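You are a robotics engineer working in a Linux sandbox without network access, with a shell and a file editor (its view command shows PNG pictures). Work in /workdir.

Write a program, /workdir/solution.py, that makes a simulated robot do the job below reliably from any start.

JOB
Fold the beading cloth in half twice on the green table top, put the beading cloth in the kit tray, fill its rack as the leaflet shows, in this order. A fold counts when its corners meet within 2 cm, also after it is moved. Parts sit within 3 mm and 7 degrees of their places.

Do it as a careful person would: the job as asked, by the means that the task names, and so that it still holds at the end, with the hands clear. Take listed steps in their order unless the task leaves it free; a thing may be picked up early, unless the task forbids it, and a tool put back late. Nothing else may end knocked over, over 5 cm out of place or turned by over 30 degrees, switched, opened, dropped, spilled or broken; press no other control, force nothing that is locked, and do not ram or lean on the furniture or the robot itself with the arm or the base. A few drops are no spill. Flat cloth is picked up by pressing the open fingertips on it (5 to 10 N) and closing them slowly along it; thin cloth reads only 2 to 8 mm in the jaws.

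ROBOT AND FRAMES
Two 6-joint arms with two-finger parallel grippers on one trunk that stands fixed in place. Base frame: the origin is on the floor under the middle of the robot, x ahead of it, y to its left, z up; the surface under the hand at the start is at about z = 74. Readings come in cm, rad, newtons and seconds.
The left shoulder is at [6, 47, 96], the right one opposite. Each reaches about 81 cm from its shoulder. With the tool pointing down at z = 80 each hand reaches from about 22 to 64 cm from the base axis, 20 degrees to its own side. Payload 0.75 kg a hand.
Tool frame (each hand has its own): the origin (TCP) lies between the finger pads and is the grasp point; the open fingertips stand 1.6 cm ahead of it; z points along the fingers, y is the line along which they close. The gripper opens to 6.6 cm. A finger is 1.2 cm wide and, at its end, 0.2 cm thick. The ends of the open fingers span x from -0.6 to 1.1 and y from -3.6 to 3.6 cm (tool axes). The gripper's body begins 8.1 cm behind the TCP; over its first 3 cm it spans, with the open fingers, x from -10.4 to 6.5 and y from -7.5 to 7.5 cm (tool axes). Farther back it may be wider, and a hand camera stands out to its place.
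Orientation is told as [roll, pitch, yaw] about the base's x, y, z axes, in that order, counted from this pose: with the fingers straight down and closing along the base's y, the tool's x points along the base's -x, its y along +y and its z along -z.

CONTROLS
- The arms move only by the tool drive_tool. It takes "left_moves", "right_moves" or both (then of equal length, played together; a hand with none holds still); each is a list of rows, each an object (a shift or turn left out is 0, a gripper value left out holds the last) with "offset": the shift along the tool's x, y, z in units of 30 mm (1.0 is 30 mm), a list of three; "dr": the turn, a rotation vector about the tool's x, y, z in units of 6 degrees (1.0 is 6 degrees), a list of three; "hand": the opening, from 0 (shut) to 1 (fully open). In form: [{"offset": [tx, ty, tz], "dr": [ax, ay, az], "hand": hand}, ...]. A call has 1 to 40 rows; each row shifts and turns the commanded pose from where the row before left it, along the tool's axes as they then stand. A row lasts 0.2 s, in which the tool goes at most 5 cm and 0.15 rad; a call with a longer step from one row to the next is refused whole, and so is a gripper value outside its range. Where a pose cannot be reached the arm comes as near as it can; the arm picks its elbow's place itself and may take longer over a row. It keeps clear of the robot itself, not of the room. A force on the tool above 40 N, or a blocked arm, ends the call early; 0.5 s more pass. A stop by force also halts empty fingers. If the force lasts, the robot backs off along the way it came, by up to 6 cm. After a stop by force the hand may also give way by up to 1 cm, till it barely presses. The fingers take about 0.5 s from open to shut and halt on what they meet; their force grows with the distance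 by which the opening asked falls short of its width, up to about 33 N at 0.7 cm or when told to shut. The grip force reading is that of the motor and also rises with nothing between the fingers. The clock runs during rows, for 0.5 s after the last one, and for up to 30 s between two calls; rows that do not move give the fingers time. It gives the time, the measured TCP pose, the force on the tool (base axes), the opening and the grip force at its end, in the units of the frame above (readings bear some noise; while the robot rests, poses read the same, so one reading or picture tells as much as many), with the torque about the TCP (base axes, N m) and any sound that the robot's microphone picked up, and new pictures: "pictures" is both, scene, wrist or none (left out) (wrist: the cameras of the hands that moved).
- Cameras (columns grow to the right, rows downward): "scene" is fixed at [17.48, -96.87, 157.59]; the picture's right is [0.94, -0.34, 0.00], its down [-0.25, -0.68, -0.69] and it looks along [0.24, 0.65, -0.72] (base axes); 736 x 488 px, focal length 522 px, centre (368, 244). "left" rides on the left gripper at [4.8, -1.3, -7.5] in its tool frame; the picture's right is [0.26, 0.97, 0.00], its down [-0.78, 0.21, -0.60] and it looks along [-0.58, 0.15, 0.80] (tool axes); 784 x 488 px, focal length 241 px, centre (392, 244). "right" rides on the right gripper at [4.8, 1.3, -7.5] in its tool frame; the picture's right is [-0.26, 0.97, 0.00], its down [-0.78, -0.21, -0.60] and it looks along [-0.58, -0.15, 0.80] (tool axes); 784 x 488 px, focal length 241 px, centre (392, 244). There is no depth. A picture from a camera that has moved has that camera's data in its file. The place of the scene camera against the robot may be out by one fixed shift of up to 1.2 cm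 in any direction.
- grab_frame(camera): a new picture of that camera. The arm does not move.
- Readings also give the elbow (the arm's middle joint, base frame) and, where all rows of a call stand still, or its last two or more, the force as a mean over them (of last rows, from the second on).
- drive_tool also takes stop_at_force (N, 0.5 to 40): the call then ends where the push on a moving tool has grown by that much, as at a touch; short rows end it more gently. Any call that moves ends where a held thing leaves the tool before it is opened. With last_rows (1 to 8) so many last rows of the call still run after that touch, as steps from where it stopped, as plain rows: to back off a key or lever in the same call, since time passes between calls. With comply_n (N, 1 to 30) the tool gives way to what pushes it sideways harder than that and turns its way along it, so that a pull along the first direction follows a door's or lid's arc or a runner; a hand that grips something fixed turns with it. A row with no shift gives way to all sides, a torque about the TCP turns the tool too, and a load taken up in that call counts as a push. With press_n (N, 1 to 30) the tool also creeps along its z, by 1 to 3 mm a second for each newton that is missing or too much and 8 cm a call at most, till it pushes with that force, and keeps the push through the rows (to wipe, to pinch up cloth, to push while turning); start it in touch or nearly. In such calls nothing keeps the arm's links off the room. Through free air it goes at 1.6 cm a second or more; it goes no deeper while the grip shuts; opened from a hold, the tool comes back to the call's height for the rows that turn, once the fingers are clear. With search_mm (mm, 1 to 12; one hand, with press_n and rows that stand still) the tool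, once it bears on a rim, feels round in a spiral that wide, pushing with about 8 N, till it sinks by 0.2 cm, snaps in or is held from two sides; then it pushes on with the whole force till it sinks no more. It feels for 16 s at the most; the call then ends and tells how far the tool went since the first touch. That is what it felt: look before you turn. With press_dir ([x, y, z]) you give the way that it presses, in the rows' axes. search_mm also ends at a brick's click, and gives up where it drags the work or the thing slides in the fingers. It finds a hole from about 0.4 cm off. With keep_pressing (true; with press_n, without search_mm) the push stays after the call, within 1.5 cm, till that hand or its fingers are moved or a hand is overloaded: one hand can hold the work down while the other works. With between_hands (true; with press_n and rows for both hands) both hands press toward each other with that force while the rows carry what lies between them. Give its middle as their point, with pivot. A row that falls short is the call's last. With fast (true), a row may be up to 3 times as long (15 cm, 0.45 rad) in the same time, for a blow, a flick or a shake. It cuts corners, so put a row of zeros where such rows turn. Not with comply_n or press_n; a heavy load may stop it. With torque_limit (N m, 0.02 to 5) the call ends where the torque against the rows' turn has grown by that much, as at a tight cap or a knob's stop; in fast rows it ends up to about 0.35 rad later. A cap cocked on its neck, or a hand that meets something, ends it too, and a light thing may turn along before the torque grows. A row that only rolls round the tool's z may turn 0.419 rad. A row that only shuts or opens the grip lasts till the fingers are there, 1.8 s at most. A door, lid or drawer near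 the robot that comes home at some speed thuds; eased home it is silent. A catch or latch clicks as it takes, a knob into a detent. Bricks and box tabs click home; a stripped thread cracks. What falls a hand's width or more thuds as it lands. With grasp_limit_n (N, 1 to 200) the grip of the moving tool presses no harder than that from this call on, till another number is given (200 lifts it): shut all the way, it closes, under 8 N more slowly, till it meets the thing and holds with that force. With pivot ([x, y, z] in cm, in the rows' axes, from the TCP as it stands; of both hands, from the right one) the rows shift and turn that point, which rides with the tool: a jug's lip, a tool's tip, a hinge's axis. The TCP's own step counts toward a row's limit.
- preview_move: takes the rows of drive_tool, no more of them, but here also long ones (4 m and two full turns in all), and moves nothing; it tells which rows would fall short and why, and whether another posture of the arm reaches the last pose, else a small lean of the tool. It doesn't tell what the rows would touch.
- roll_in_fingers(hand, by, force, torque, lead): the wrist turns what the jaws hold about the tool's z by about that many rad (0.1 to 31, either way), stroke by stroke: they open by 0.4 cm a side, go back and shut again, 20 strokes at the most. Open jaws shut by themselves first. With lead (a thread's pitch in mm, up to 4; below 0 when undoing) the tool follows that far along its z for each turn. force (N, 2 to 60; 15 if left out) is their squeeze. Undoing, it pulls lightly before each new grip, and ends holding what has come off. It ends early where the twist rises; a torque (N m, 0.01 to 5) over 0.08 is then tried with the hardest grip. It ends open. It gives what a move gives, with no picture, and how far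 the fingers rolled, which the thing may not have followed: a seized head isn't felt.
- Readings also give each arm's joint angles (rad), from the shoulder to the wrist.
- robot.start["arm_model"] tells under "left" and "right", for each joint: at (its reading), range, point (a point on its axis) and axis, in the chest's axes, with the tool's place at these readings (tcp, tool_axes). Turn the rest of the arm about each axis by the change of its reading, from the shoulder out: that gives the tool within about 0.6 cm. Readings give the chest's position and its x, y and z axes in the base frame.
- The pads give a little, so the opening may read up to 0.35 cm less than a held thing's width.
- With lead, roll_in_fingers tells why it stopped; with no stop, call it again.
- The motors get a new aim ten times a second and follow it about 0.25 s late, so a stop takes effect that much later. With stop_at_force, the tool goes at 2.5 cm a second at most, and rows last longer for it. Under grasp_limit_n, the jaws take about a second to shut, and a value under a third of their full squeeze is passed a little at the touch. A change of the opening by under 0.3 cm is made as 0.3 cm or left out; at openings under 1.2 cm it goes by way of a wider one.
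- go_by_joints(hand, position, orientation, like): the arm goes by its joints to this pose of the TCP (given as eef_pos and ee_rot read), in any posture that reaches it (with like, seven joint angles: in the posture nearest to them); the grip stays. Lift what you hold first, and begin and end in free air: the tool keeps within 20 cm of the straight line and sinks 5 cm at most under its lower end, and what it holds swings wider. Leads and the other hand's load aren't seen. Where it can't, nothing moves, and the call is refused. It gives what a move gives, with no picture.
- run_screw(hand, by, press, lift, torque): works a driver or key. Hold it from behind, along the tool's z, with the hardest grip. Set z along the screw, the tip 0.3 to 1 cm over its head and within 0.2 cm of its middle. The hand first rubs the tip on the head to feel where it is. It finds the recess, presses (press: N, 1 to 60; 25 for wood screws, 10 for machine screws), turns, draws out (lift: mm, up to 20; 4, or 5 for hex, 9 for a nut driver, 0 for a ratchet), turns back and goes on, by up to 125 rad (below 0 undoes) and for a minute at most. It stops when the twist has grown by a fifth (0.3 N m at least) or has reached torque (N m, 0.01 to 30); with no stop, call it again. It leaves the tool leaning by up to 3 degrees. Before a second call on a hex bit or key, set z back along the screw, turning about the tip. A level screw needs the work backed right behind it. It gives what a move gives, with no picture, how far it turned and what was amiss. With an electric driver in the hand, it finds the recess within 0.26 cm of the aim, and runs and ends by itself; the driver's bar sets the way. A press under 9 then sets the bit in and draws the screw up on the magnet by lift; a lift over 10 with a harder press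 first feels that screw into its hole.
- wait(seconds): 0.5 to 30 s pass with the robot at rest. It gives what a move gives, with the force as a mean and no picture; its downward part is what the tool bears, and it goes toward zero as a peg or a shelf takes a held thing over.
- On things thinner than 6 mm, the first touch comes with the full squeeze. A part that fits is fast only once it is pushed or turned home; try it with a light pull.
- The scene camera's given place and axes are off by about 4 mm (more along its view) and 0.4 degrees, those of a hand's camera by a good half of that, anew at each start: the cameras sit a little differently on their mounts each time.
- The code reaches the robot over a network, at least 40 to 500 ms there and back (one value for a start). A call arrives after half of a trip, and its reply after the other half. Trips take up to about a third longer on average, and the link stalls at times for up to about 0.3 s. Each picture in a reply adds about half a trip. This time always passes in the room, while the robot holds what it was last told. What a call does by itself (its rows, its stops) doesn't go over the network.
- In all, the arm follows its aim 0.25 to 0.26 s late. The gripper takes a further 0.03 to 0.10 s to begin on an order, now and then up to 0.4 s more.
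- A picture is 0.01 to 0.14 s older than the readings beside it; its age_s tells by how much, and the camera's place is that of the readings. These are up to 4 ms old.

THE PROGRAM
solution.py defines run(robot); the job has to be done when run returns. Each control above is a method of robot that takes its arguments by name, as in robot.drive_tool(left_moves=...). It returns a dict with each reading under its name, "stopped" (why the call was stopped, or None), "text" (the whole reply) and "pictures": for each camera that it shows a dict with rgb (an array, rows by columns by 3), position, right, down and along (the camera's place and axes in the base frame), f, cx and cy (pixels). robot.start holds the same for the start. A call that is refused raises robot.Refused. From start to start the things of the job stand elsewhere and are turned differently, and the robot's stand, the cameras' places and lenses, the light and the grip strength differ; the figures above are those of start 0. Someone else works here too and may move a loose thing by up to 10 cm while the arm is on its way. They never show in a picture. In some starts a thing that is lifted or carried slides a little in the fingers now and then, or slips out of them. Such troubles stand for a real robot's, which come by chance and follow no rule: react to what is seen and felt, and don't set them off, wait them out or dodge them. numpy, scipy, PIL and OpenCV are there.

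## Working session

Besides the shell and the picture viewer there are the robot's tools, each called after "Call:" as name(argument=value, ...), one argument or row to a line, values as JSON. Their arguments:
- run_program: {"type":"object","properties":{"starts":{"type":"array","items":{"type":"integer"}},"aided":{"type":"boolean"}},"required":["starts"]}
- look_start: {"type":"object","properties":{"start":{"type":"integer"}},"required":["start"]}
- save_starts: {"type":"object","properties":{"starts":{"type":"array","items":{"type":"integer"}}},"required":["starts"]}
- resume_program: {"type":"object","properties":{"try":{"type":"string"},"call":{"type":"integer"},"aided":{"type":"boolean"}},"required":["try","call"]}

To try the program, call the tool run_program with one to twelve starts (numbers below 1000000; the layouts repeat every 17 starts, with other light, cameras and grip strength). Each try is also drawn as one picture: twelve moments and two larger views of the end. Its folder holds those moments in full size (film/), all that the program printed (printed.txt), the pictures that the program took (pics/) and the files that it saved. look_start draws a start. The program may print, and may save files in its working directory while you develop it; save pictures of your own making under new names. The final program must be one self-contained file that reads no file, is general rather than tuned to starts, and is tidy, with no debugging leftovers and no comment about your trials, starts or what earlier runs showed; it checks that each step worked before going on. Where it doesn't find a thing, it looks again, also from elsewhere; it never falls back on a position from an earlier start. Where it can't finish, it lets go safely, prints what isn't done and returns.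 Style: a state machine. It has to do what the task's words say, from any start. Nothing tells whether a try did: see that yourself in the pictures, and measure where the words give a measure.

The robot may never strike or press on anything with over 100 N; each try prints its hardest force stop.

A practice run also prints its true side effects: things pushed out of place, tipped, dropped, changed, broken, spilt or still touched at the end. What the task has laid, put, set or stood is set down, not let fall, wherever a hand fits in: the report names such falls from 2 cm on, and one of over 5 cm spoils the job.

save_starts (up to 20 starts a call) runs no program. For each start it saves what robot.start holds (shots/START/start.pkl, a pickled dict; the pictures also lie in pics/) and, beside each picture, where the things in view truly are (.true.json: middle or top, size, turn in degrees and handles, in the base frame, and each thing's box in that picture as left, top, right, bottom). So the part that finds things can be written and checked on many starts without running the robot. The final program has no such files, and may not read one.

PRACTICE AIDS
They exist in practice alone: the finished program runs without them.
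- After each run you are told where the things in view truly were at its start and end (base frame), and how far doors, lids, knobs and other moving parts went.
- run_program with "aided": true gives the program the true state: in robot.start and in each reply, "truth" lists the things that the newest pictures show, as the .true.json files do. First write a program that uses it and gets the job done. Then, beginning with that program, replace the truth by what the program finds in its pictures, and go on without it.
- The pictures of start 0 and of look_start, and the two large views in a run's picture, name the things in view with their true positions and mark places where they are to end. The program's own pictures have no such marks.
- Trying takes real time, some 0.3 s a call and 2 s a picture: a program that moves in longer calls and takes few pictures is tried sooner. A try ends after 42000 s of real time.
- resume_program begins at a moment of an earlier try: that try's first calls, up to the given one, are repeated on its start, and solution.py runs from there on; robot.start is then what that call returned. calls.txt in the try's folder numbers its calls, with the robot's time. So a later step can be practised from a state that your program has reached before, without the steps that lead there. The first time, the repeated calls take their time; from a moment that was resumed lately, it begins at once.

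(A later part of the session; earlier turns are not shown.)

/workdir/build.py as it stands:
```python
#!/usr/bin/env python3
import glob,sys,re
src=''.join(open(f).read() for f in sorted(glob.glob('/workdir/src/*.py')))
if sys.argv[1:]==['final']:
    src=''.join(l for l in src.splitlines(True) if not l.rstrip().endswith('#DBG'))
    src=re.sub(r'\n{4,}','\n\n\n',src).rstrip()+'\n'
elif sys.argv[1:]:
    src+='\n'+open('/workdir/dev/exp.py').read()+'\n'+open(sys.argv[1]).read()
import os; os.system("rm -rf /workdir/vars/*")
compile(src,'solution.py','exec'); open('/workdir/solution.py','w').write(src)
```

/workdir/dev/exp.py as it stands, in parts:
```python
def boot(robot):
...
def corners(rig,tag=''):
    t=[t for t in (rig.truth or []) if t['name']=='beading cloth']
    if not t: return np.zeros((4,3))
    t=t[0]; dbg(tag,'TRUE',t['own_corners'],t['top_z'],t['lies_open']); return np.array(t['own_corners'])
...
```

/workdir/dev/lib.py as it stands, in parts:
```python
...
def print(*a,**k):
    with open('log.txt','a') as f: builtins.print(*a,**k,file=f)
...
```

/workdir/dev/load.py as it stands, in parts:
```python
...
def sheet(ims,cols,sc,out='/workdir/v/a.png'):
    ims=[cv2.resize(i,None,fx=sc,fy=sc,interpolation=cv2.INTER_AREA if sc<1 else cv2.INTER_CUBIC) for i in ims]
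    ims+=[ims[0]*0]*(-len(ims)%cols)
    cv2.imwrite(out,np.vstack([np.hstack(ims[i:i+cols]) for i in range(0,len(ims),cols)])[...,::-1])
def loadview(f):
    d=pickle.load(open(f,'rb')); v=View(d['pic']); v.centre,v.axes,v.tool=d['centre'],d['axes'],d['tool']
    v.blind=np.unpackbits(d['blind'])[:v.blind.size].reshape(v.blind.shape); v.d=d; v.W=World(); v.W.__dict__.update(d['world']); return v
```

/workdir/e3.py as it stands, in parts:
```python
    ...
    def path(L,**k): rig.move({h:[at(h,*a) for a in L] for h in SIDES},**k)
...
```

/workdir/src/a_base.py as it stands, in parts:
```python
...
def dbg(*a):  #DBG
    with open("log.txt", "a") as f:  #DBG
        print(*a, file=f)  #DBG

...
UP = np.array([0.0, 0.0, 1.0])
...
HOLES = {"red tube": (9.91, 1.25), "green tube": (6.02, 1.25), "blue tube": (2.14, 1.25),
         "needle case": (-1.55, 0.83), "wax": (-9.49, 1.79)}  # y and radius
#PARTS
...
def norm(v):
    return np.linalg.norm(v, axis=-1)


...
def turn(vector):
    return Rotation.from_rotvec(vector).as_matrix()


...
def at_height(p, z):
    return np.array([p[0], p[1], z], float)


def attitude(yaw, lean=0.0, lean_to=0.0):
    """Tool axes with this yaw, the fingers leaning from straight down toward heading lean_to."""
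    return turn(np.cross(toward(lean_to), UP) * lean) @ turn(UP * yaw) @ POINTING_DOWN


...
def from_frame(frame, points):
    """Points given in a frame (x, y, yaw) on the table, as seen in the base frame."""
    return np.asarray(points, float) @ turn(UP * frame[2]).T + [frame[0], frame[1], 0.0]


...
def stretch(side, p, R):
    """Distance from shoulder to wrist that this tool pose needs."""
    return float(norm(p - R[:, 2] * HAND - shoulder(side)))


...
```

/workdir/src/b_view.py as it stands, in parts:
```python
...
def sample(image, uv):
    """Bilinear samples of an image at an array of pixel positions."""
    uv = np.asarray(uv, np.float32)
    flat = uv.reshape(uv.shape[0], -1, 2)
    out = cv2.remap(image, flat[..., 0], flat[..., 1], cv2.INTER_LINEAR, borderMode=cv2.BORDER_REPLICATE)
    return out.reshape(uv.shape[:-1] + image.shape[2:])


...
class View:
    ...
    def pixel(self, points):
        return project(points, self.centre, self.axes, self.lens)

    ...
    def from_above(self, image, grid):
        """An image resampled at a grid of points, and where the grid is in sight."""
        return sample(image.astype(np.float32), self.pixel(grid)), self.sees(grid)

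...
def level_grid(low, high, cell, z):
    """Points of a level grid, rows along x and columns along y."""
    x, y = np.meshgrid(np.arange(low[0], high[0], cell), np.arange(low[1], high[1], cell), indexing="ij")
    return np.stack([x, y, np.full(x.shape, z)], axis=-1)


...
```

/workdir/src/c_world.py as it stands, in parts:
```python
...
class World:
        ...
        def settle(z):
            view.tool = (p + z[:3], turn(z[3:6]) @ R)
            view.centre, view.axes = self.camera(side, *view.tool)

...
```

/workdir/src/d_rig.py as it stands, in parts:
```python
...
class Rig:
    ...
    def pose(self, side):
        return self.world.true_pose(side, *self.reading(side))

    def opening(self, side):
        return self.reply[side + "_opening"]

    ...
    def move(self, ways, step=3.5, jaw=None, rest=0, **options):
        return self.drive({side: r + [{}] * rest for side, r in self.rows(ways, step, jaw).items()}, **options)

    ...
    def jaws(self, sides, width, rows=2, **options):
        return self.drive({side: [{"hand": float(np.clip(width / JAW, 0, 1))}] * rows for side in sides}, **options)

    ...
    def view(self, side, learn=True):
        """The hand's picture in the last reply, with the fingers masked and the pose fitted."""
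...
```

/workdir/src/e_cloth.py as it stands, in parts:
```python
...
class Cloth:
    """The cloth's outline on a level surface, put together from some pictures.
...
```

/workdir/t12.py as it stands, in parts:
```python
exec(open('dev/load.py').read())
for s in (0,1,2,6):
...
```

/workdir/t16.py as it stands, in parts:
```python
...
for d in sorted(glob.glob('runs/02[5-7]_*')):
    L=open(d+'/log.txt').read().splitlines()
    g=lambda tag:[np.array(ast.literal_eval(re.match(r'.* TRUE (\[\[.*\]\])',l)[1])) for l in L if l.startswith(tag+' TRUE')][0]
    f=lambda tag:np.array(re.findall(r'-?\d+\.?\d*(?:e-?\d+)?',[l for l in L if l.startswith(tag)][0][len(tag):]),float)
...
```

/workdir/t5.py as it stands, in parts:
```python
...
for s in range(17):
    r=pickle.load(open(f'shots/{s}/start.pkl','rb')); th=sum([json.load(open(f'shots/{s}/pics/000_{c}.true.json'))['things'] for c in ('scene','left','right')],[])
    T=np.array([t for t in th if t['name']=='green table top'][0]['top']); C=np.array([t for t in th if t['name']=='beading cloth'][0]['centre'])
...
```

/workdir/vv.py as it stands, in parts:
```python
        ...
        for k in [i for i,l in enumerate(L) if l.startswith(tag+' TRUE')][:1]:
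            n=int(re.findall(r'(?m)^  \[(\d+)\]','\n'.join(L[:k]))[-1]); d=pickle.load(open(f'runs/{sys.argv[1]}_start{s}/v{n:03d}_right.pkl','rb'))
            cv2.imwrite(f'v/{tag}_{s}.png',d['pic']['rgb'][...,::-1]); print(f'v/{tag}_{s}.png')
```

View /workdir/v/a.png

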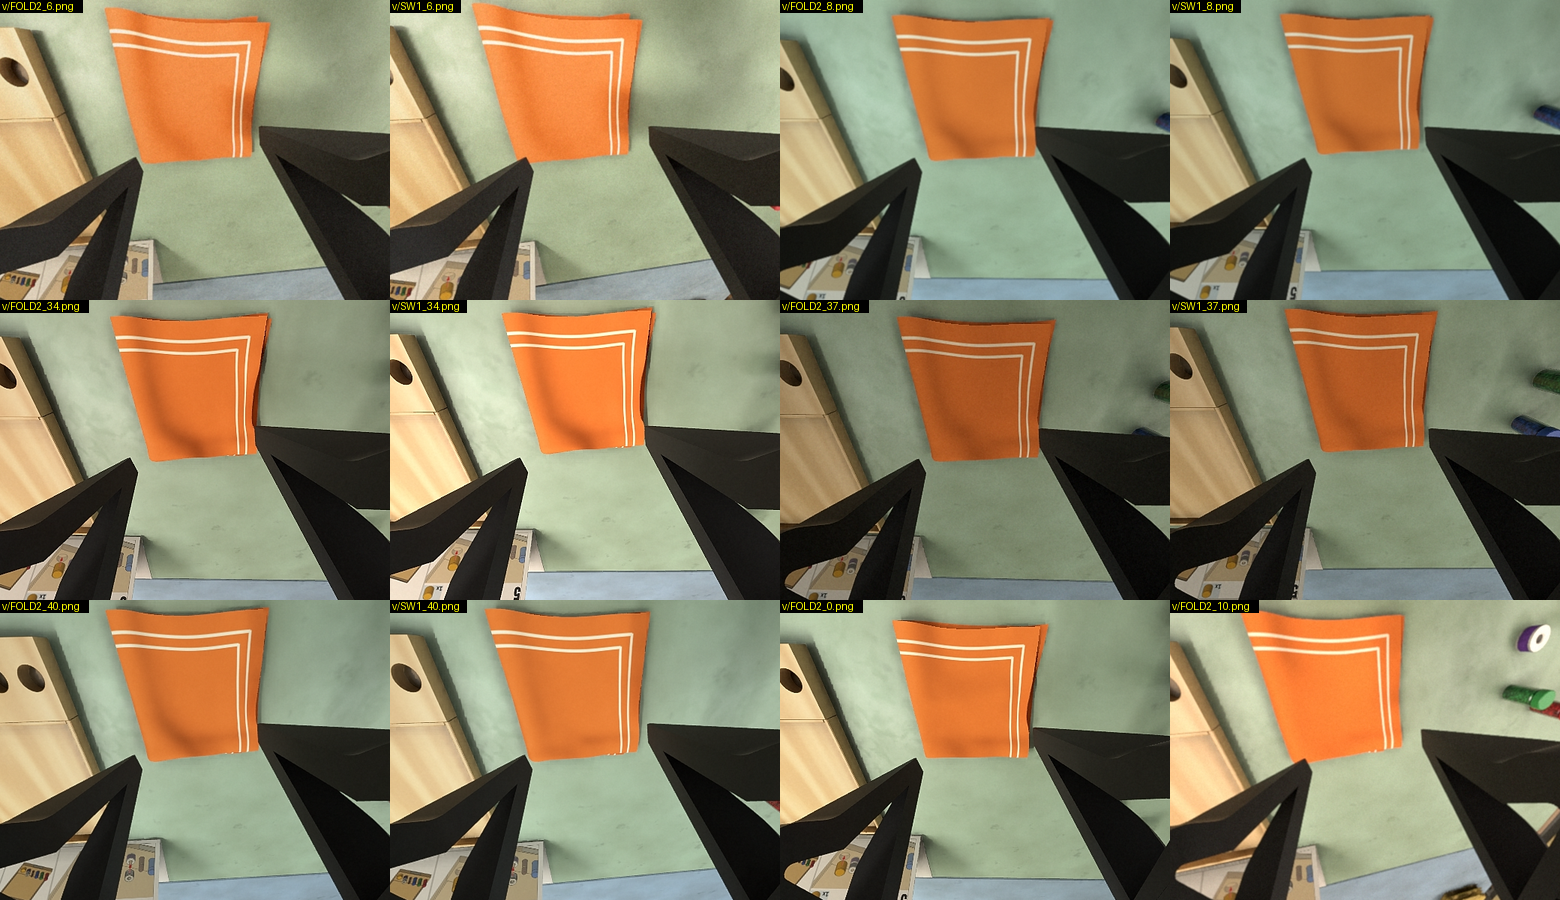

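```bash
cd /workdir && cat > t17.py <<'E'
exec(open('dev/load.py').read())
import re,ast
def views(run,tag):
    for d in sorted(glob.glob(f'runs/{run}_*')):
        L=open(d+'/log.txt').read().splitlines()
        for k in [i for i,l in enumerate(L) if l.startswith(tag+' TRUE')][:1]:
            n=int(re.findall(r'(?m)^  \[(\d+)\]','\n'.join(L[:k]))[-1]); f=f'{d}/v{n:03d}_right.pkl'
            if os.path.exists(f): yield d[5:8]+'_'+d.split('start')[1],loadview(f),np.array(ast.literal_eval(re.match(r'.* TRUE (\[\[.*\]\])',L[k])[1]))
ims=[]
for run,tag in(('024','FOLD2'),('025','FOLD2'),('026','FOLD2'),('027','FOLD2'),('027','END')):
  for name,v,tr in views(run,tag):
    c=Cloth([v],tr.mean(0)+[8,-8,0],span=22,z=74.8)
    g=level_grid((0,0),(17,17),0.1,0); P=c.corners[0]+g[...,:1]*c.ahead-g[...,1:2]*c.left
    pale,seen=v.from_above(v.blue+0*v.red,P); im=sample(v.rgb,v.pixel(P)).astype(np.uint8)
    li,_=v.from_above(np.log(v.rgb[...,2]+10),P); top=cv2.morphologyEx(li,cv2.MORPH_TOPHAT,np.ones((9,9),np.uint8))
    white=(top>0.3)&seen
    inner=white[55:140,55:135].sum()*0.01; side=white[60:145,8:50].any(axis=1).mean()
    print(name,tag,'inner %.1f side %.2f seen %.2f'%(inner,side,seen.mean()),c.size,round(c.area),c.sure*1,end=' || ' if len(ims)%2==0 else '\n')
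    im[white]=(0,0,255); cv2.putText(im,name,(60,90),0,0.45,(0,0,0),1); ims.append(im)
sheet(ims,12,0.75)
E
python3 t17.py | cut -c1-150
```

```text
024_34 FOLD2 inner 0.0 side 0.62 seen 0.91 [14.62 17.26] 205 [0 0 1 1] || 024_35 FOLD2 inner 0.0 side 0.69 seen 0.92 [15.51 17.46] 215 [0 0 1 1]
024_36 FOLD2 inner 0.0 side 0.76 seen 0.91 [15.48 17.41] 216 [0 0 1 1] || 024_37 FOLD2 inner 0.0 side 0.87 seen 0.89 [16.05 16.76] 236 [0 0 1 0]
024_38 FOLD2 inner 0.1 side 0.71 seen 0.92 [15.45 16.5 ] 204 [0 0 1 1] || 024_39 FOLD2 inner 0.0 side 0.55 seen 0.90 [14.4  17.41] 199 [0 0 1 1]
024_40 FOLD2 inner 0.0 side 0.85 seen 0.92 [16.   17.58] 250 [0 0 1 1] || 024_44 FOLD2 inner 0.0 side 0.95 seen 0.95 [16.58 17.23] 243 [0 0 1 1]
024_45 FOLD2 inner 0.0 side 0.80 seen 0.93 [15.4  16.79] 222 [0 0 1 1] || 024_46 FOLD2 inner 0.0 side 0.67 seen 0.93 [14.55 17.25] 208 [0 0 1 1]
024_47 FOLD2 inner 0.0 side 0.94 seen 0.93 [16.13 17.05] 253 [0 0 1 0] || 024_48 FOLD2 inner 0.0 side 0.67 seen 0.91 [15.55 16.98] 214 [0 0 1 1]
025_34 FOLD2 inner 0.0 side 1.00 seen 0.99 [16.67 16.89] 253 [1 1 1 0] || 025_35 FOLD2 inner 0.0 side 1.00 seen 1.00 [16.5  16.95] 260 [1 1 1 0]
025_36 FOLD2 inner 0.0 side 1.00 seen 0.99 [16.55 17.06] 255 [1 1 1 0] || 025_37 FOLD2 inner 0.0 side 1.00 seen 1.00 [17.01 16.94] 262 [1 1 1 0]
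025_39 FOLD2 inner 0.0 side 1.00 seen 1.00 [16.8 16.8] 258 [1 1 1 0] || 025_40 FOLD2 inner 0.0 side 1.00 seen 1.00 [16.65 17.1 ] 259 [1 1 1 0]
025_41 FOLD2 inner 0.0 side 1.00 seen 0.99 [16.52 16.96] 257 [1 1 1 0] || 025_44 FOLD2 inner 0.0 side 1.00 seen 0.98 [16.74 17.2 ] 258 [1 1 0 1]
025_45 FOLD2 inner 0.0 side 1.00 seen 0.99 [16.5 17.1] 258 [1 1 1 1] || 025_46 FOLD2 inner 0.0 side 1.00 seen 0.99 [16.46 16.76] 251 [1 1 1 0]
025_47 FOLD2 inner 0.0 side 1.00 seen 0.99 [16.65 16.8 ] 255 [1 1 1 1] || 025_48 FOLD2 inner 0.0 side 1.00 seen 1.00 [16.65 16.95] 260 [1 1 1 1]
026_34 FOLD2 inner 0.0 side 1.00 seen 0.99 [17.08 16.35] 252 [1 1 1 0] || 026_35 FOLD2 inner 0.0 side 1.00 seen 1.00 [16.61 17.03] 257 [1 1 1 0]
026_36 FOLD2 inner 0.0 side 1.00 seen 0.99 [17.01 16.47] 252 [1 1 1 0] || 026_37 FOLD2 inner 0.0 side 1.00 seen 1.00 [17.25 16.45] 257 [1 1 1 0]
026_39 FOLD2 inner 0.0 side 1.00 seen 0.99 [16.65 16.95] 256 [1 1 1 0] || 026_40 FOLD2 inner 0.0 side 1.00 seen 1.00 [17.19 16.52] 253 [1 1 1 0]
026_41 FOLD2 inner 0.0 side 1.00 seen 0.99 [16.62 16.53] 254 [1 1 1 0] || 026_44 FOLD2 inner 0.0 side 1.00 seen 0.98 [16.5  17.43] 252 [1 1 0 1]
026_45 FOLD2 inner 0.0 side 1.00 seen 1.00 [16.63 16.9 ] 258 [1 1 1 0] || 026_46 FOLD2 inner 0.0 side 1.00 seen 0.99 [16.49 16.24] 247 [1 1 1 0]
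026_47 FOLD2 inner 0.0 side 1.00 seen 0.99 [16.65 16.95] 260 [1 1 1 0] || 026_57 FOLD2 inner 0.0 side 1.00 seen 1.00 [16.8  16.65] 257 [1 1 1 1]
027_0 FOLD2 inner 0.0 side 1.00 seen 1.00 [16.2  16.95] 253 [1 1 1 0] || 027_1 FOLD2 inner 0.0 side 1.00 seen 1.00 [16.35 16.95] 254 [1 1 1 0]
027_10 FOLD2 inner 0.0 side 1.00 seen 0.98 [16.5  17.12] 254 [1 1 0 1] || 027_12 FOLD2 inner 0.0 side 1.00 seen 0.99 [16.46 16.55] 252 [1 1 1 0]
027_13 FOLD2 inner 0.0 side 1.00 seen 1.00 [17.01 16.86] 259 [1 1 1 0] || 027_2 FOLD2 inner 0.0 side 1.00 seen 1.00 [16.54 16.75] 251 [1 1 1 0]
027_3 FOLD2 inner 0.0 side 1.00 seen 1.00 [16.98 16.45] 253 [1 1 1 0] || 027_4 FOLD2 inner 0.0 side 1.00 seen 0.99 [16.74 16.79] 255 [1 1 1 0]
027_5 FOLD2 inner 0.0 side 1.00 seen 1.00 [16.38 16.8 ] 253 [1 1 1 0] || 027_6 FOLD2 inner 0.0 side 1.00 seen 1.00 [16.96 16.87] 262 [1 1 1 1]
027_7 FOLD2 inner 0.0 side 1.00 seen 0.99 [16.42 16.54] 249 [1 1 1 0] || 027_8 FOLD2 inner 0.0 side 1.00 seen 0.99 [16.93 16.55] 255 [1 1 1 0]
027_0 END inner 0.0 side 1.00 seen 0.98 [16.8 16.8] 262 [1 1 1 0] || 027_1 END inner 0.0 side 1.00 seen 1.00 [16.71 16.99] 265 [1 1 1 1]
027_10 END inner 0.0 side 1.00 seen 1.00 [16.28 17.12] 257 [0 0 1 0] || 027_12 END inner 0.0 side 1.00 seen 0.99 [16.58 16.79] 258 [1 1 1 0]
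027_13 END inner 0.0 side 1.00 seen 1.00 [16.65 17.1 ] 262 [0 0 1 0] || 027_2 END inner 0.0 side 1.00 seen 0.99 [16.73 16.66] 257 [1 1 1 0]
027_3 END inner 0.0 side 1.00 seen 0.99 [16.92 16.88] 261 [1 1 1 0] || 027_4 END inner 0.0 side 1.00 seen 0.98 [16.67 16.67] 256 [0 1 1 0]
027_5 END inner 0.0 side 1.00 seen 0.99 [16.77 16.89] 264 [1 1 1 0] || 027_6 END inner 0.0 side 1.00 seen 0.99 [17.05 17.26] 257 [0 1 1 0]
027_7 END inner 0.0 side 1.00 seen 0.99 [17.27 16.71] 254 [1 1 1 0] || 027_8 END inner 0.0 side 1.00 seen 1.00 [16.75 16.81] 261 [1 1 1 0]
```

View /workdir/v/a.png

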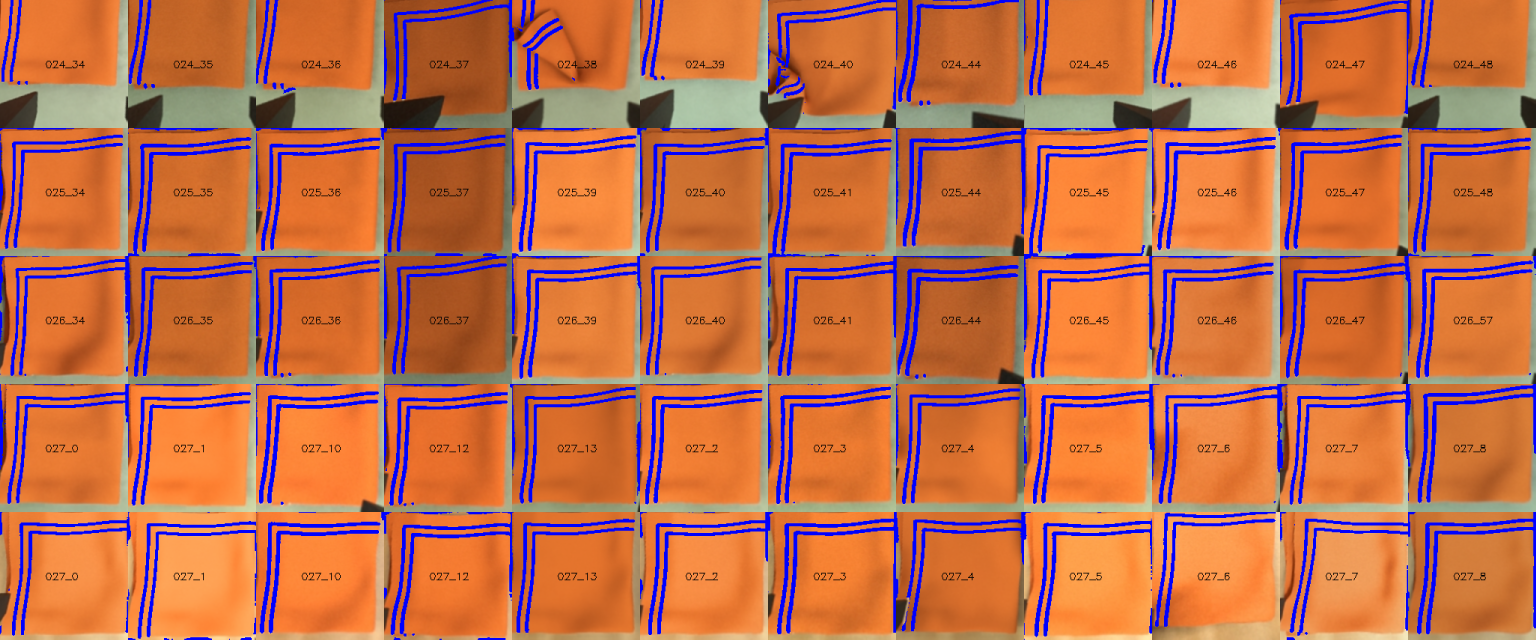

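```bash
cd /workdir && python3 - <<'E'
import json,glob
for f in glob.glob('shots/3/pics/000_left.true.json'):
    for t in json.load(open(f))['things']:
        if t['name'] not in('beading cloth','green table top'): print({k:v for k,v in t.items()})
E
cat > t18.py <<'E'
exec(open('dev/load.py').read())
import json
best={}
for f in sorted(glob.glob('shots/*/pics/000_left.true.json')):
    im=cv2.imread(f.replace('.true.json','.png'))
    for k,t in enumerate(json.load(open(f))['things']):
        if t['name'] in('sample tube','needle case','thread bobbin','beeswax cake'):
            b=[v for kk,v in t.items() if 'box' in kk][0]; best.setdefault(t['name'],[]).append(((b[2]-b[0])*(b[3]-b[1]),f,b))
ims=[]
for n,L in best.items():
    for a,f,b in sorted(L,reverse=True)[:8]:
        im=cv2.imread(f.replace('.true.json','.png'))[...,::-1]; cx,cy=(b[0]+b[2])/2,(b[1]+b[3])/2; k=2.4
        ims.append(cv2.warpAffine(im,np.array([[k,0,95-k*cx],[0,k,95-k*cy]]),(190,190),flags=cv2.INTER_CUBIC))
sheet(ims,8,1)
E
python3 t18.py
```

```text
{'name': 'kit tray', 'top': [50.0, -35.5, 74.5], 'size': [22.6, 22.6], 'yaw': -90.0}
{'name': 'sample tube', 'centre': [42.2, 32.1, 77.2], 'size': [2.5, 2.4, 6.4], 'yaw': 40.0, 'tilt': 0, 'foot_top_z': [74.0, 80.4], 'box': [469, 203, 492, 217]}
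{'name': 'sample tube', 'centre': [35.0, 19.2, 77.2], 'size': [2.5, 2.4, 6.4], 'yaw': -174.0, 'tilt': 0, 'foot_top_z': [74.0, 80.4], 'box': [407, 111, 432, 141]}
{'name': 'sample tube', 'centre': [40.8, 19.1, 77.2], 'size': [2.5, 2.4, 6.4], 'yaw': 44.0, 'tilt': 0, 'foot_top_z': [74.0, 80.4], 'box': [385, 157, 408, 191]}
{'name': 'needle case', 'centre': [33.6, 35.0, 77.2], 'size': [1.6, 1.5, 6.5], 'yaw': -117.0, 'tilt': 0, 'foot_top_z': [74.0, 80.5], 'box': [528, 155, 569, 182]}
{'name': 'thread bobbin', 'centre': [35.0, 44.6, 75.1], 'size': [2.7, 2.7, 2.2], 'yaw': 138.0, 'tilt': 0, 'foot_top_z': [74.0, 76.2], 'box': [575, 189, 608, 214]}
{'name': 'thread bobbin', 'centre': [48.4, 41.5, 75.1], 'size': [2.7, 2.7, 2.2], 'yaw': -67.0, 'tilt': 0, 'foot_top_z': [74.0, 76.2]}
{'name': 'beeswax cake', 'centre': [30.6, 26.5, 75.7], 'size': [3.5, 3.3, 3.4], 'yaw': -24.0, 'tilt': 0, 'foot_top_z': [74.0, 77.4], 'box': [475, 90, 517, 128]}
{'name': 'kit tray', 'centre': [46.0, -35.5, 77.5], 'size': [24.0, 32.0, 7.1], 'yaw': -90.0, 'tilt': 0, 'foot_top_z': [74.0, 81.1], 'box': [0, 0, 72, 175]}Traceback (most recent call last):
  File "/workdir/t18.py", line 8, in <module>
    b=[v for kk,v in t.items() if 'box' in kk][0]; best.setdefault(t['name'],[]).append(((b[2]-b[0])*(b[3]-b[1]),f,b))
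      ~~~~~~~~~~~~~~~~~~~~~~~~~~~~~~~~~~~~~~~~^^^
IndexError: list index out of range
```

View /workdir/v/a.png

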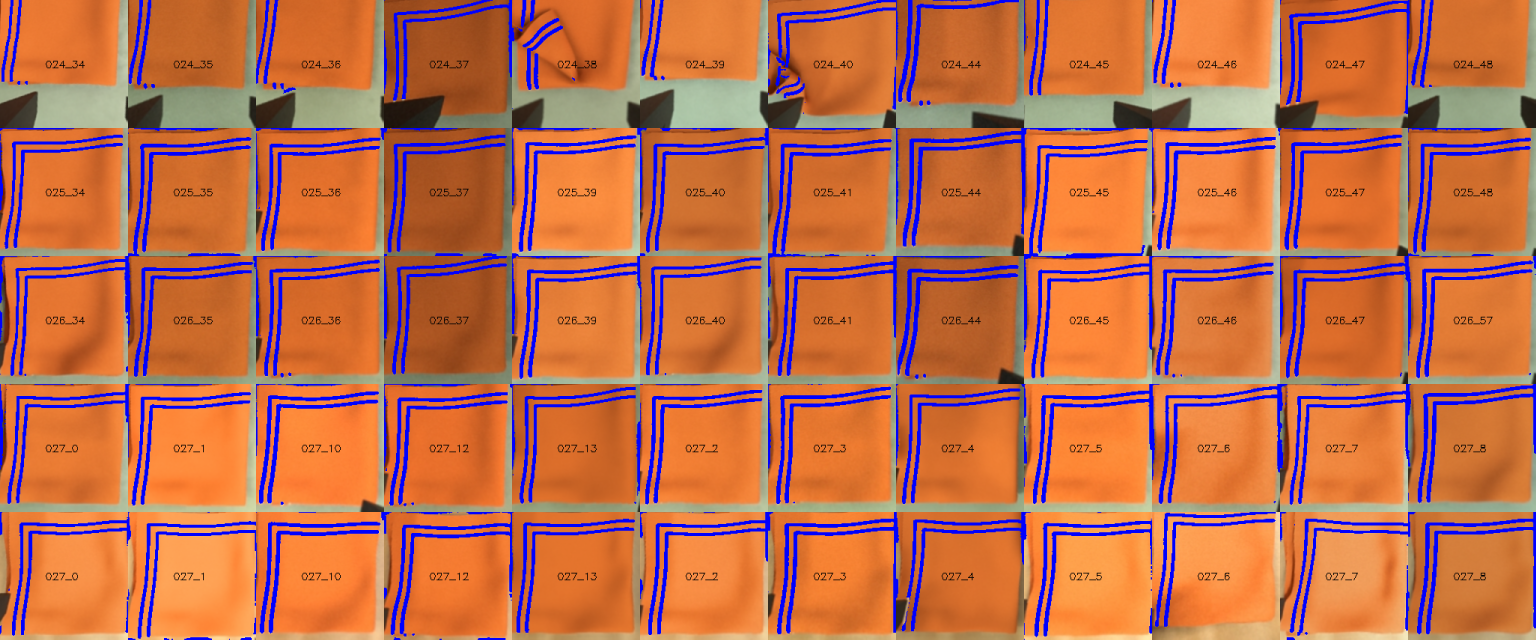

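```bash
cd /workdir && cat > e21.py <<'E'
X=np.array([1.,0,0]); Y=np.array([0,1.,0])
NAMES=('sample tube','needle case','thread bobbin','beeswax cake')
def gather_truth(rig,D):
    for t in rig.truth:
        if t['name'] in NAMES and not any(norm(np.array(t['centre'])-u['centre'])<2 for u in D): D.append(t)
def main(robot):
    rig=boot(robot); W=rig.world; D=[]; gather_truth(rig,D)
    for k,(l,r) in enumerate((((40,24,96),(3.5,9.9,90)),((42,42,96),(3.5,2.1,86)),((54,33,96),(3.5,-5.2,88)),((34,40,96),(3.5,-9.5,83)))):
        rig.move({'left':[(np.array(l,float),attitude(0))],'right':[(from_frame(W.tray,r),attitude(np.pi/2))]},rest=2,pictures='both'); rig.view('left'); rig.view('right'); gather_truth(rig,D); dbg('SURVEY',k,rig.calls,W.tray)
    pickle.dump(D,open('parts.pkl','wb'))
    for t in D:
        c=np.array(t['centre']); h=t['size'][2]; others=[np.array(u['centre']) for u in D if u is not t]
        score=lambda a: min([min(norm(np.maximum(abs((turn(-UP*a)@(o-c))[:2])-[2.5,5],0)),3) for o in others])-0.2*abs(a)
        yaw=max(np.radians(np.arange(-90,91,10)),key=score); R=attitude(yaw); G=at_height(c,74+h-(0.3 if h<3 else 0.6 if h<4 else 0.9))-R[:,0]*0.25; w=t['size'][0]+2.0
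        if stretch('left',G,R)>58.5: continue
        rig.move({'left':[(at_height(rig.pose('left')[0],86),rig.pose('left')[1]),(at_height(G,88),R)]},jaw=w)
        rig.settle({'left':(at_height(G,84),R)},within=0.2,tries=2,pictures='wrist'); rig.view('left'); dbg('HOVER',t['name'],rig.calls,c)
        rig.settle({'left':(G,R)},within=0.2,tries=2,pictures='wrist'); rig.view('left'); dbg('AT',t['name'],rig.calls,c)
        rig.jaws(['left'],0,rows=2); dbg('GRIP',t['name'],rig.opening('left'))
        rig.move({'left':[(G+UP*5,R)]},rest=2,pictures='wrist'); rig.view('left'); dbg('HELD',t['name'],rig.calls,rig.opening('left'),[(u['centre'],u['tilt']) for u in rig.truth if u['name']==t['name'] and norm(np.array(u['centre'])[:2]-c[:2])<2],rig.pose('left')[0])
        rig.move({'left':[(G+UP*0.1,R)]},step=1.5,rest=2); rig.jaws(['left'],w,rows=2)
    rig.move({'left':[(at_height(rig.pose('left')[0],90),rig.pose('left')[1])]},pictures='both')
E
./build.py e21.py
```

```text
(no output)
```

Call:
run_program(
  starts=[3,7,11,14,16,9],
  aided=true,
)

```text
start 3: the program ran to its end; ended at 113 s after 62 calls; force stops 0; side effects: none; picture: runs/028_start3/film.png
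truly, at the start (base frame, cm): beading cloth middle [45.4, -3.2, 74.1], its own corners [[26.7, 11.4, 74.1], [30.9, -20.7, 74.1], [63.0, -17.2, 74.1], [58.8, 14.9, 74.1]], 100% lying open; green table top top [54.5, -2.0, 74.0], turned -90.0 degrees; kit tray top [50.0, -35.5, 74.5], turned -90.0 degrees; sample tube middle [42.2, 32.1, 77.2], turned 40.0 degrees; sample tube middle [35.0, 19.2, 77.2], turned -174.0 degrees; sample tube middle [40.8, 19.1, 77.2], turned 44.0 degrees; needle case middle [33.6, 35.0, 77.2], turned -117.0 degrees; thread bobbin middle [35.0, 44.6, 75.1], turned 138.0 degrees; thread bobbin middle [48.4, 41.5, 75.1], turned -67.0 degrees; beeswax cake middle [30.6, 26.5, 75.7], turned -24.0 degrees; kit tray middle [46.0, -35.5, 77.5], turned -90.0 degrees
truly, at the end (base frame, cm): beading cloth middle [45.4, -3.2, 74.1], its own corners [[26.7, 11.4, 74.1], [30.9, -20.7, 74.1], [63.0, -17.2, 74.1], [58.8, 14.9, 74.1]], 100% lying open; green table top top [54.5, -2.0, 74.0], turned -90.0 degrees; kit tray top [50.0, -35.5, 74.5], turned -90.0 degrees; sample tube middle [42.2, 32.0, 77.2], turned 40.0 degrees; sample tube middle [34.9, 19.3, 77.2], turned -179.0 degrees; sample tube middle [40.7, 19.3, 77.2], turned 43.0 degrees; needle case middle [33.5, 34.9, 77.2], turned -117.0 degrees; thread bobbin middle [35.4, 44.3, 75.1], turned 139.0 degrees; thread bobbin middle [49.2, 41.6, 75.1], turned -67.0 degrees; beeswax cake middle [30.5, 26.6, 75.7], turned -27.0 degrees; kit tray middle [46.0, -35.5, 77.5], turned -90.0 degrees; leaflet middle [74.9, -37.8, 87.3], turned -90.0 degrees

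start 7: the program ran to its end; ended at 121 s after 66 calls; force stops 0; side effects: none; picture: runs/028_start7/film.png
truly, at the start (base frame, cm): beading cloth middle [46.6, -0.1, 74.1], its own corners [[28.6, 15.4, 74.1], [31.2, -16.9, 74.1], [63.5, -14.9, 74.1], [60.9, 17.3, 74.1]], 100% lying open; green table top top [54.5, -2.0, 74.0], turned -90.0 degrees; kit tray top [50.0, -35.5, 74.5], turned -90.0 degrees; sample tube middle [40.7, 50.4, 77.2], turned -14.0 degrees; sample tube middle [37.3, 21.2, 77.2], turned -54.0 degrees; sample tube middle [32.3, 37.8, 77.2], turned -124.0 degrees; needle case middle [42.7, 29.5, 77.2], turned -59.0 degrees; thread bobbin middle [55.3, 24.5, 75.1], turned -157.0 degrees; thread bobbin middle [45.2, 18.4, 75.1], turned -110.0 degrees; beeswax cake middle [29.3, 24.5, 75.7], turned 165.0 degrees
truly, at the end (base frame, cm): beading cloth middle [46.6, -0.1, 74.1], its own corners [[28.6, 15.4, 74.1], [31.2, -16.9, 74.1], [63.5, -14.9, 74.1], [60.9, 17.3, 74.1]], 100% lying open; green table top top [54.5, -2.0, 74.0], turned -90.0 degrees; kit tray top [50.0, -35.5, 74.5], turned -90.0 degrees; sample tube middle [40.6, 50.2, 77.2], turned -14.0 degrees; sample tube middle [37.3, 20.9, 77.2], turned -54.0 degrees; sample tube middle [32.3, 37.6, 77.2], turned -123.0 degrees; needle case middle [42.8, 29.4, 77.2], turned -60.0 degrees; thread bobbin middle [55.5, 24.5, 75.1], turned -158.0 degrees; thread bobbin middle [45.6, 18.2, 75.1], turned -109.0 degrees; beeswax cake middle [29.1, 24.7, 75.7], turned 166.0 degrees; kit tray middle [46.0, -35.5, 77.5], turned -90.0 degrees; leaflet middle [74.9, -37.0, 87.3], turned -90.0 degrees

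start 11: the program ran to its end; ended at 121 s after 68 calls; force stops 0; side effects: none; picture: runs/028_start11/film.png
truly, at the start (base frame, cm): beading cloth middle [49.6, 0.0, 74.1], its own corners [[32.2, 16.0, 74.1], [33.8, -16.3, 74.1], [66.1, -15.3, 74.1], [64.5, 16.9, 74.1]], 100% lying open; green table top top [59.5, -2.0, 74.0], turned -90.0 degrees; kit tray top [55.0, -35.5, 74.5], turned -90.0 degrees; sample tube middle [58.2, 32.4, 77.2], turned -90.0 degrees; sample tube middle [47.4, 26.0, 77.2], turned 60.0 degrees; sample tube middle [41.1, 42.5, 77.2], turned -151.0 degrees; needle case middle [42.4, 28.0, 77.2], turned -74.0 degrees; thread bobbin middle [36.5, 36.3, 75.1], turned 29.0 degrees; thread bobbin middle [63.4, 44.1, 75.1], turned 97.0 degrees; beeswax cake middle [38.1, 26.0, 75.7], turned -96.0 degrees; kit tray middle [51.0, -35.5, 77.5], turned -90.0 degrees
truly, at the end (base frame, cm): beading cloth middle [49.6, 0.0, 74.1], its own corners [[32.2, 16.0, 74.1], [33.8, -16.3, 74.1], [66.1, -15.3, 74.1], [64.5, 16.9, 74.1]], 100% lying open; green table top top [59.5, -2.0, 74.0], turned -90.0 degrees; kit tray top [55.0, -35.5, 74.5], turned -90.0 degrees; sample tube middle [58.1, 32.3, 77.2], turned -90.0 degrees; sample tube middle [47.4, 25.9, 77.2], turned 59.0 degrees; sample tube middle [41.0, 42.4, 77.2], turned -151.0 degrees; needle case middle [42.1, 27.9, 77.2], turned -74.0 degrees; thread bobbin middle [36.9, 36.0, 75.1], turned 29.0 degrees; thread bobbin middle [64.1, 44.2, 75.1], turned 110.0 degrees; beeswax cake middle [37.9, 26.0, 75.7], turned -96.0 degrees; kit tray middle [51.0, -35.5, 77.5], turned -90.0 degrees; leaflet middle [79.9, -37.0, 87.3], turned -90.0 degrees

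start 14: the program ran to its end; ended at 137 s after 67 calls; force stops 0; side effects: none; picture: runs/028_start14/film.png
truly, at the start (base frame, cm): beading cloth middle [44.4, 4.0, 74.1], its own corners [[26.0, 18.9, 74.1], [29.6, -13.3, 74.1], [61.8, -10.2, 74.1], [58.1, 21.9, 74.1]], 100% lying open; green table top top [54.5, 3.0, 74.0], turned -90.0 degrees; kit tray top [50.0, -30.5, 74.5], turned -90.0 degrees; sample tube middle [50.7, 27.8, 77.2], turned 141.0 degrees; sample tube middle [29.4, 45.4, 77.2], turned 98.0 degrees; sample tube middle [34.8, 40.0, 77.2], turned -113.0 degrees; needle case middle [32.0, 23.4, 77.2], turned -117.0 degrees; thread bobbin middle [44.7, 44.1, 75.1], turned -136.0 degrees; thread bobbin middle [50.5, 37.8, 75.1], turned 80.0 degrees; beeswax cake middle [37.8, 28.7, 75.7], turned 38.0 degrees; kit tray middle [46.0, -30.5, 77.5], turned -90.0 degrees
truly, at the end (base frame, cm): beading cloth middle [44.4, 4.0, 74.1], its own corners [[26.0, 18.9, 74.1], [29.6, -13.3, 74.1], [61.8, -10.2, 74.1], [58.1, 21.9, 74.1]], 100% lying open; green table top top [54.5, 3.0, 74.0], turned -90.0 degrees; sample tube middle [50.7, 27.6, 77.2], turned 142.0 degrees; sample tube middle [29.3, 44.8, 77.2], turned 98.0 degrees; sample tube middle [34.7, 39.7, 77.2], turned -117.0 degrees; needle case middle [31.9, 23.3, 77.2], turned -116.0 degrees; thread bobbin middle [45.2, 43.8, 75.1], turned -134.0 degrees; thread bobbin middle [51.4, 37.6, 75.1], turned 79.0 degrees; beeswax cake middle [37.6, 28.7, 75.7], turned 38.0 degrees; kit tray middle [46.0, -30.5, 77.5], turned -90.0 degrees; leaflet middle [74.7, -32.8, 87.3], turned -90.0 degrees

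start 16: the program ran to its end; ended at 112 s after 64 calls; force stops 0; side effects: none; picture: runs/028_start16/film.png
truly, at the start (base frame, cm): beading cloth middle [40.2, 5.6, 74.1], its own corners [[23.6, 22.4, 74.1], [23.6, -9.9, 74.1], [55.9, -10.5, 74.1], [55.9, 21.8, 74.1]], 100% lying open; green table top top [49.5, 3.0, 74.0], turned -90.0 degrees; kit tray top [45.0, -30.5, 74.5], turned -90.0 degrees; sample tube middle [30.8, 23.7, 77.2], turned -73.0 degrees; sample tube middle [32.5, 41.9, 77.2], turned 15.0 degrees; sample tube middle [29.0, 32.2, 77.2], turned 11.0 degrees; needle case middle [26.1, 36.3, 77.2], turned -105.0 degrees; thread bobbin middle [46.3, 28.8, 75.1], turned 165.0 degrees; thread bobbin middle [49.0, 47.4, 75.1], turned 49.0 degrees; beeswax cake middle [37.5, 50.8, 75.7], turned -109.0 degrees; kit tray middle [41.0, -30.5, 77.5], turned -90.0 degrees
truly, at the end (base frame, cm): beading cloth middle [40.2, 5.6, 74.1], its own corners [[23.6, 22.4, 74.1], [23.6, -9.9, 74.1], [55.9, -10.5, 74.1], [55.9, 21.8, 74.1]], 100% lying open; green table top top [49.5, 3.0, 74.0], turned -90.0 degrees; sample tube middle [30.7, 23.4, 77.2], turned -72.0 degrees; sample tube middle [32.4, 41.4, 77.2], turned 14.0 degrees; sample tube middle [28.7, 32.1, 77.2], turned 12.0 degrees; needle case middle [25.9, 36.0, 77.2], turned -105.0 degrees; thread bobbin middle [46.5, 28.2, 75.1], turned 167.0 degrees; thread bobbin middle [49.6, 46.9, 75.1], turned 50.0 degrees; beeswax cake middle [37.7, 50.2, 75.7], turned -107.0 degrees; kit tray middle [41.0, -30.5, 77.5], turned -90.0 degrees; leaflet middle [69.9, -32.0, 87.3], turned -90.0 degrees

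start 9: the program ran to its end; ended at 119 s after 63 calls; force stops 0; side effects: none; picture: runs/028_start9/film.png
truly, at the start (base frame, cm): beading cloth middle [45.6, -4.1, 74.1], its own corners [[28.5, 12.1, 74.1], [29.6, -20.2, 74.1], [61.9, -19.6, 74.1], [60.8, 12.6, 74.1]], 100% lying open; green table top top [54.5, -2.0, 74.0], turned -90.0 degrees; kit tray top [50.0, -35.5, 74.5], turned -90.0 degrees; sample tube middle [45.8, 21.4, 77.2], turned 45.0 degrees; sample tube middle [60.5, 28.2, 77.2], turned -156.0 degrees; sample tube middle [44.8, 40.4, 77.2], turned -116.0 degrees; needle case middle [44.6, 35.2, 77.2], turned -120.0 degrees; thread bobbin middle [51.8, 51.7, 75.1], turned 119.0 degrees; thread bobbin middle [43.1, 28.7, 75.1], turned -154.0 degrees; beeswax cake middle [31.9, 41.1, 75.7], turned 45.0 degrees; kit tray middle [46.0, -35.5, 77.5], turned -90.0 degrees
truly, at the end (base frame, cm): beading cloth middle [45.6, -4.1, 74.1], its own corners [[28.5, 12.1, 74.1], [29.6, -20.2, 74.1], [61.9, -19.6, 74.1], [60.8, 12.6, 74.1]], 100% lying open; green table top top [54.5, -2.0, 74.0], turned -90.0 degrees; kit tray top [50.0, -35.5, 74.5], turned -90.0 degrees; sample tube middle [45.7, 21.3, 77.2], turned 44.0 degrees; sample tube middle [60.5, 28.0, 77.2], turned -156.0 degrees; sample tube middle [45.0, 40.3, 77.2], turned -117.0 degrees; needle case middle [44.9, 35.1, 77.2], turned -123.0 degrees; thread bobbin middle [52.0, 51.5, 75.1], turned 120.0 degrees; thread bobbin middle [43.6, 28.4, 75.1], turned -153.0 degrees; beeswax cake middle [31.7, 40.8, 75.7], turned 44.0 degrees; kit tray middle [46.0, -35.5, 77.5], turned -90.0 degrees; leaflet middle [74.2, -33.6, 87.3], turned -88.0 degrees
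```

```bash
cd /workdir && grep -h '^HELD' runs/028_start{3,14}/log.txt | cut -c1-120; grep -h CRASH runs/028*/log.txt; cat > t19.py <<'E'
import sys,re,cv2,pickle,numpy as np
exec(open('dev/load.py').read())
d='runs/028_start'+sys.argv[1]; L=open(d+'/log.txt').read(); ims=[]
for tag in ('HOVER','AT','HELD'):
    for n in re.findall(tag+r' [a-z ]+ (\d+)',L):
        v=pickle.load(open(f'{d}/v{int(n):03d}_left.pkl','rb')); ims.append(v['pic']['rgb'][110:340,290:510].copy())
sheet(ims,7,1.0)
E
python3 t19.py 14
```

```text
HELD sample tube 12 2.24 [([41.6, 32.3, 80.9], 2)] [41.85 32.22 83.34]
HELD sample tube 19 2.18 [([34.5, 19.7, 81.1], 2)] [34.74 19.66 83.3 ]
HELD sample tube 26 2.21 [([40.1, 19.7, 80.8], 2)] [40.41 19.61 83.03]
HELD needle case 34 1.46 [([32.8, 35.2, 81.6], 2)] [33.2  35.27 83.88]
HELD thread bobbin 42 2.58 [([34.6, 44.5, 79.5], 1)] [34.95 44.74 80.33]
HELD thread bobbin 51 2.55 [([47.9, 41.5, 79.1], 1)] [48.28 41.5  79.88]
HELD beeswax cake 59 3.3 [([30.0, 27.0, 79.9], 2)] [30.24 27.02 81.02]
HELD sample tube 13 2.23 [([50.0, 28.1, 80.5], 2)] [50.28 28.22 82.75]
HELD sample tube 22 2.18 [([28.6, 45.0, 81.9], 1)] [28.76 45.38 83.87]
HELD sample tube 31 2.18 [([33.9, 39.8, 81.6], 2)] [34.32 40.09 83.72]
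HELD needle case 38 1.45 [([31.3, 23.9, 81.4], 2)] [31.6  24.01 83.69]
HELD thread bobbin 47 2.58 [([44.1, 43.9, 79.2], 1)] [44.39 44.14 79.99]
HELD thread bobbin 56 2.53 [([50.3, 37.7, 79.3], 1)] [50.43 37.84 79.97]
HELD beeswax cake 64 3.21 [([37.0, 29.0, 79.7], 1)] [37.31 29.12 80.73]
```

View /workdir/v/a.png

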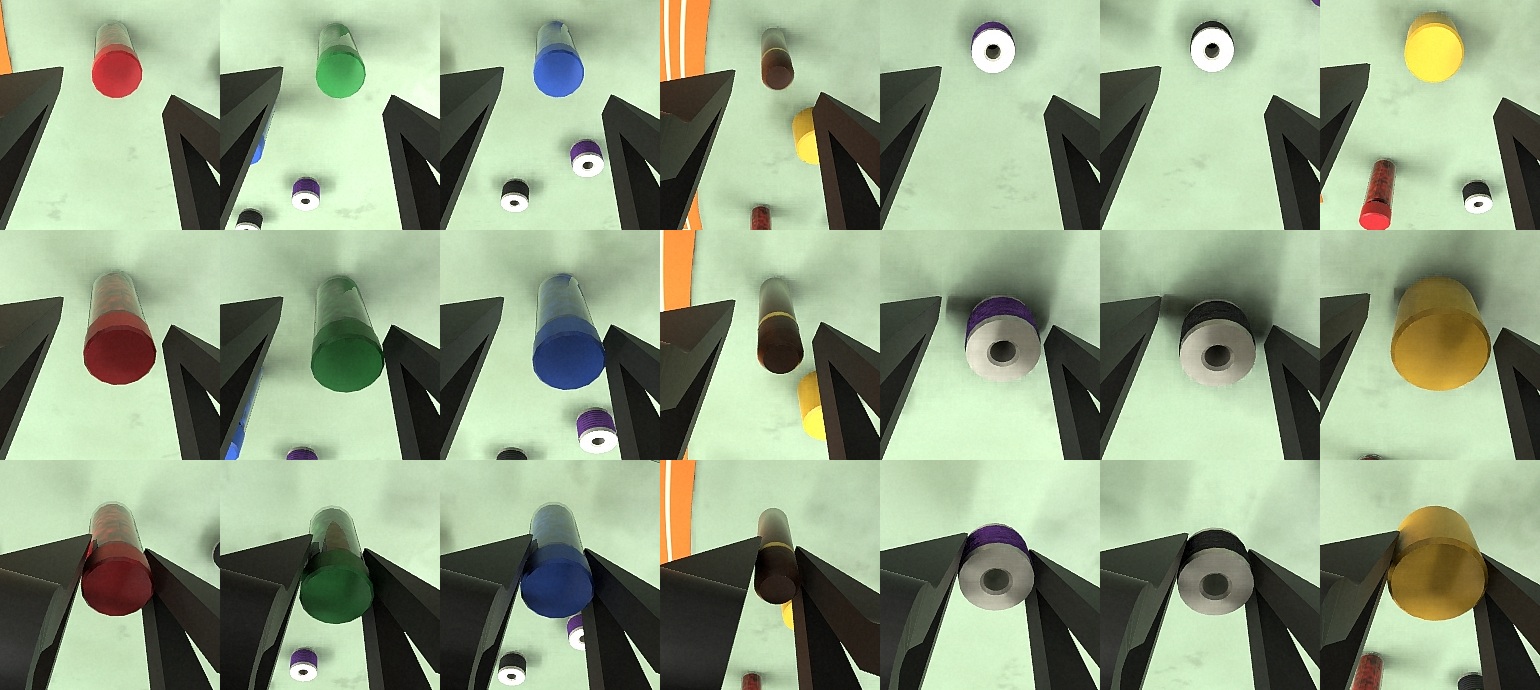

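```bash
cd /workdir && cat > t20.py <<'E'
import sys,re,cv2,pickle,numpy as np
exec(open('dev/load.py').read())
ims=[]
for s in ('3','11'):
    d='runs/028_start'+s; L=open(d+'/log.txt').read()
    for n in re.findall(r'SURVEY \d (\d+)',L):
        v=pickle.load(open(f'{d}/v{int(n):03d}_right.pkl','rb')); ims.append(v['pic']['rgb'][0:330,200:590].copy())
sheet(ims,4,1.0)
ims=[]
for s,k in (('3',0),('7',1),('11',2),('16',3)):
    d='runs/028_start'+s; L=open(d+'/log.txt').read(); n=re.findall(r'SURVEY \d (\d+)',L)[k]
    ims.append(pickle.load(open(f'{d}/v{int(n):03d}_left.pkl','rb'))['pic']['rgb'])
sheet(ims,2,0.9,'/workdir/v/b.png')
E
python3 t20.py; grep -h -B2 SURVEY runs/028_start{3,11}/log.txt | grep -v '^--' | grep -v 'view left'| cut -c1-150
```

```text
     view right (210, 219, 251) 59 [-0.17 -0.08 -0.01] [-0.32 -0.24  1.08]
SURVEY 0 3 [ 29.13 -35.33  -0.01]
     view right (208, 217, 279) 90 [-0.06  0.01  0.07] [-0.16  0.3   0.05]
SURVEY 1 4 [ 29.04 -35.36  -0.01]
     view right (280, 291, 361) 109 [-0.04 -0.03 -0.13] [-0.14  0.18  0.02]
SURVEY 2 5 [ 29.04 -35.41  -0.01]
     view right (238, 248, 337) 99 [ 0.04 -0.07  0.01] [-0.28 -0.    0.11]
SURVEY 3 6 [ 29.09 -35.51  -0.01]
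     view right (216, 221, 255) 63 [-0.03 -0.17 -0.1 ] [-0.15 -0.55  0.76]
SURVEY 0 3 [ 34.77 -35.51   0.  ]
     view right (231, 235, 281) 89 [-0.09 -0.06  0.11] [-0.07 -0.16 -0.06]
SURVEY 1 4 [ 34.74 -35.62  -0.  ]
     view right (312, 315, 363) 111 [-0.04 -0.07 -0.02] [ 0.04 -0.01 -0.08]
SURVEY 2 5 [ 34.73 -35.69  -0.01]
     view right (266, 272, 337) 91 [-0.02 -0.13 -0.  ] [-0.11 -0.13  0.01]
SURVEY 3 6 [ 34.73 -35.74  -0.01]
```

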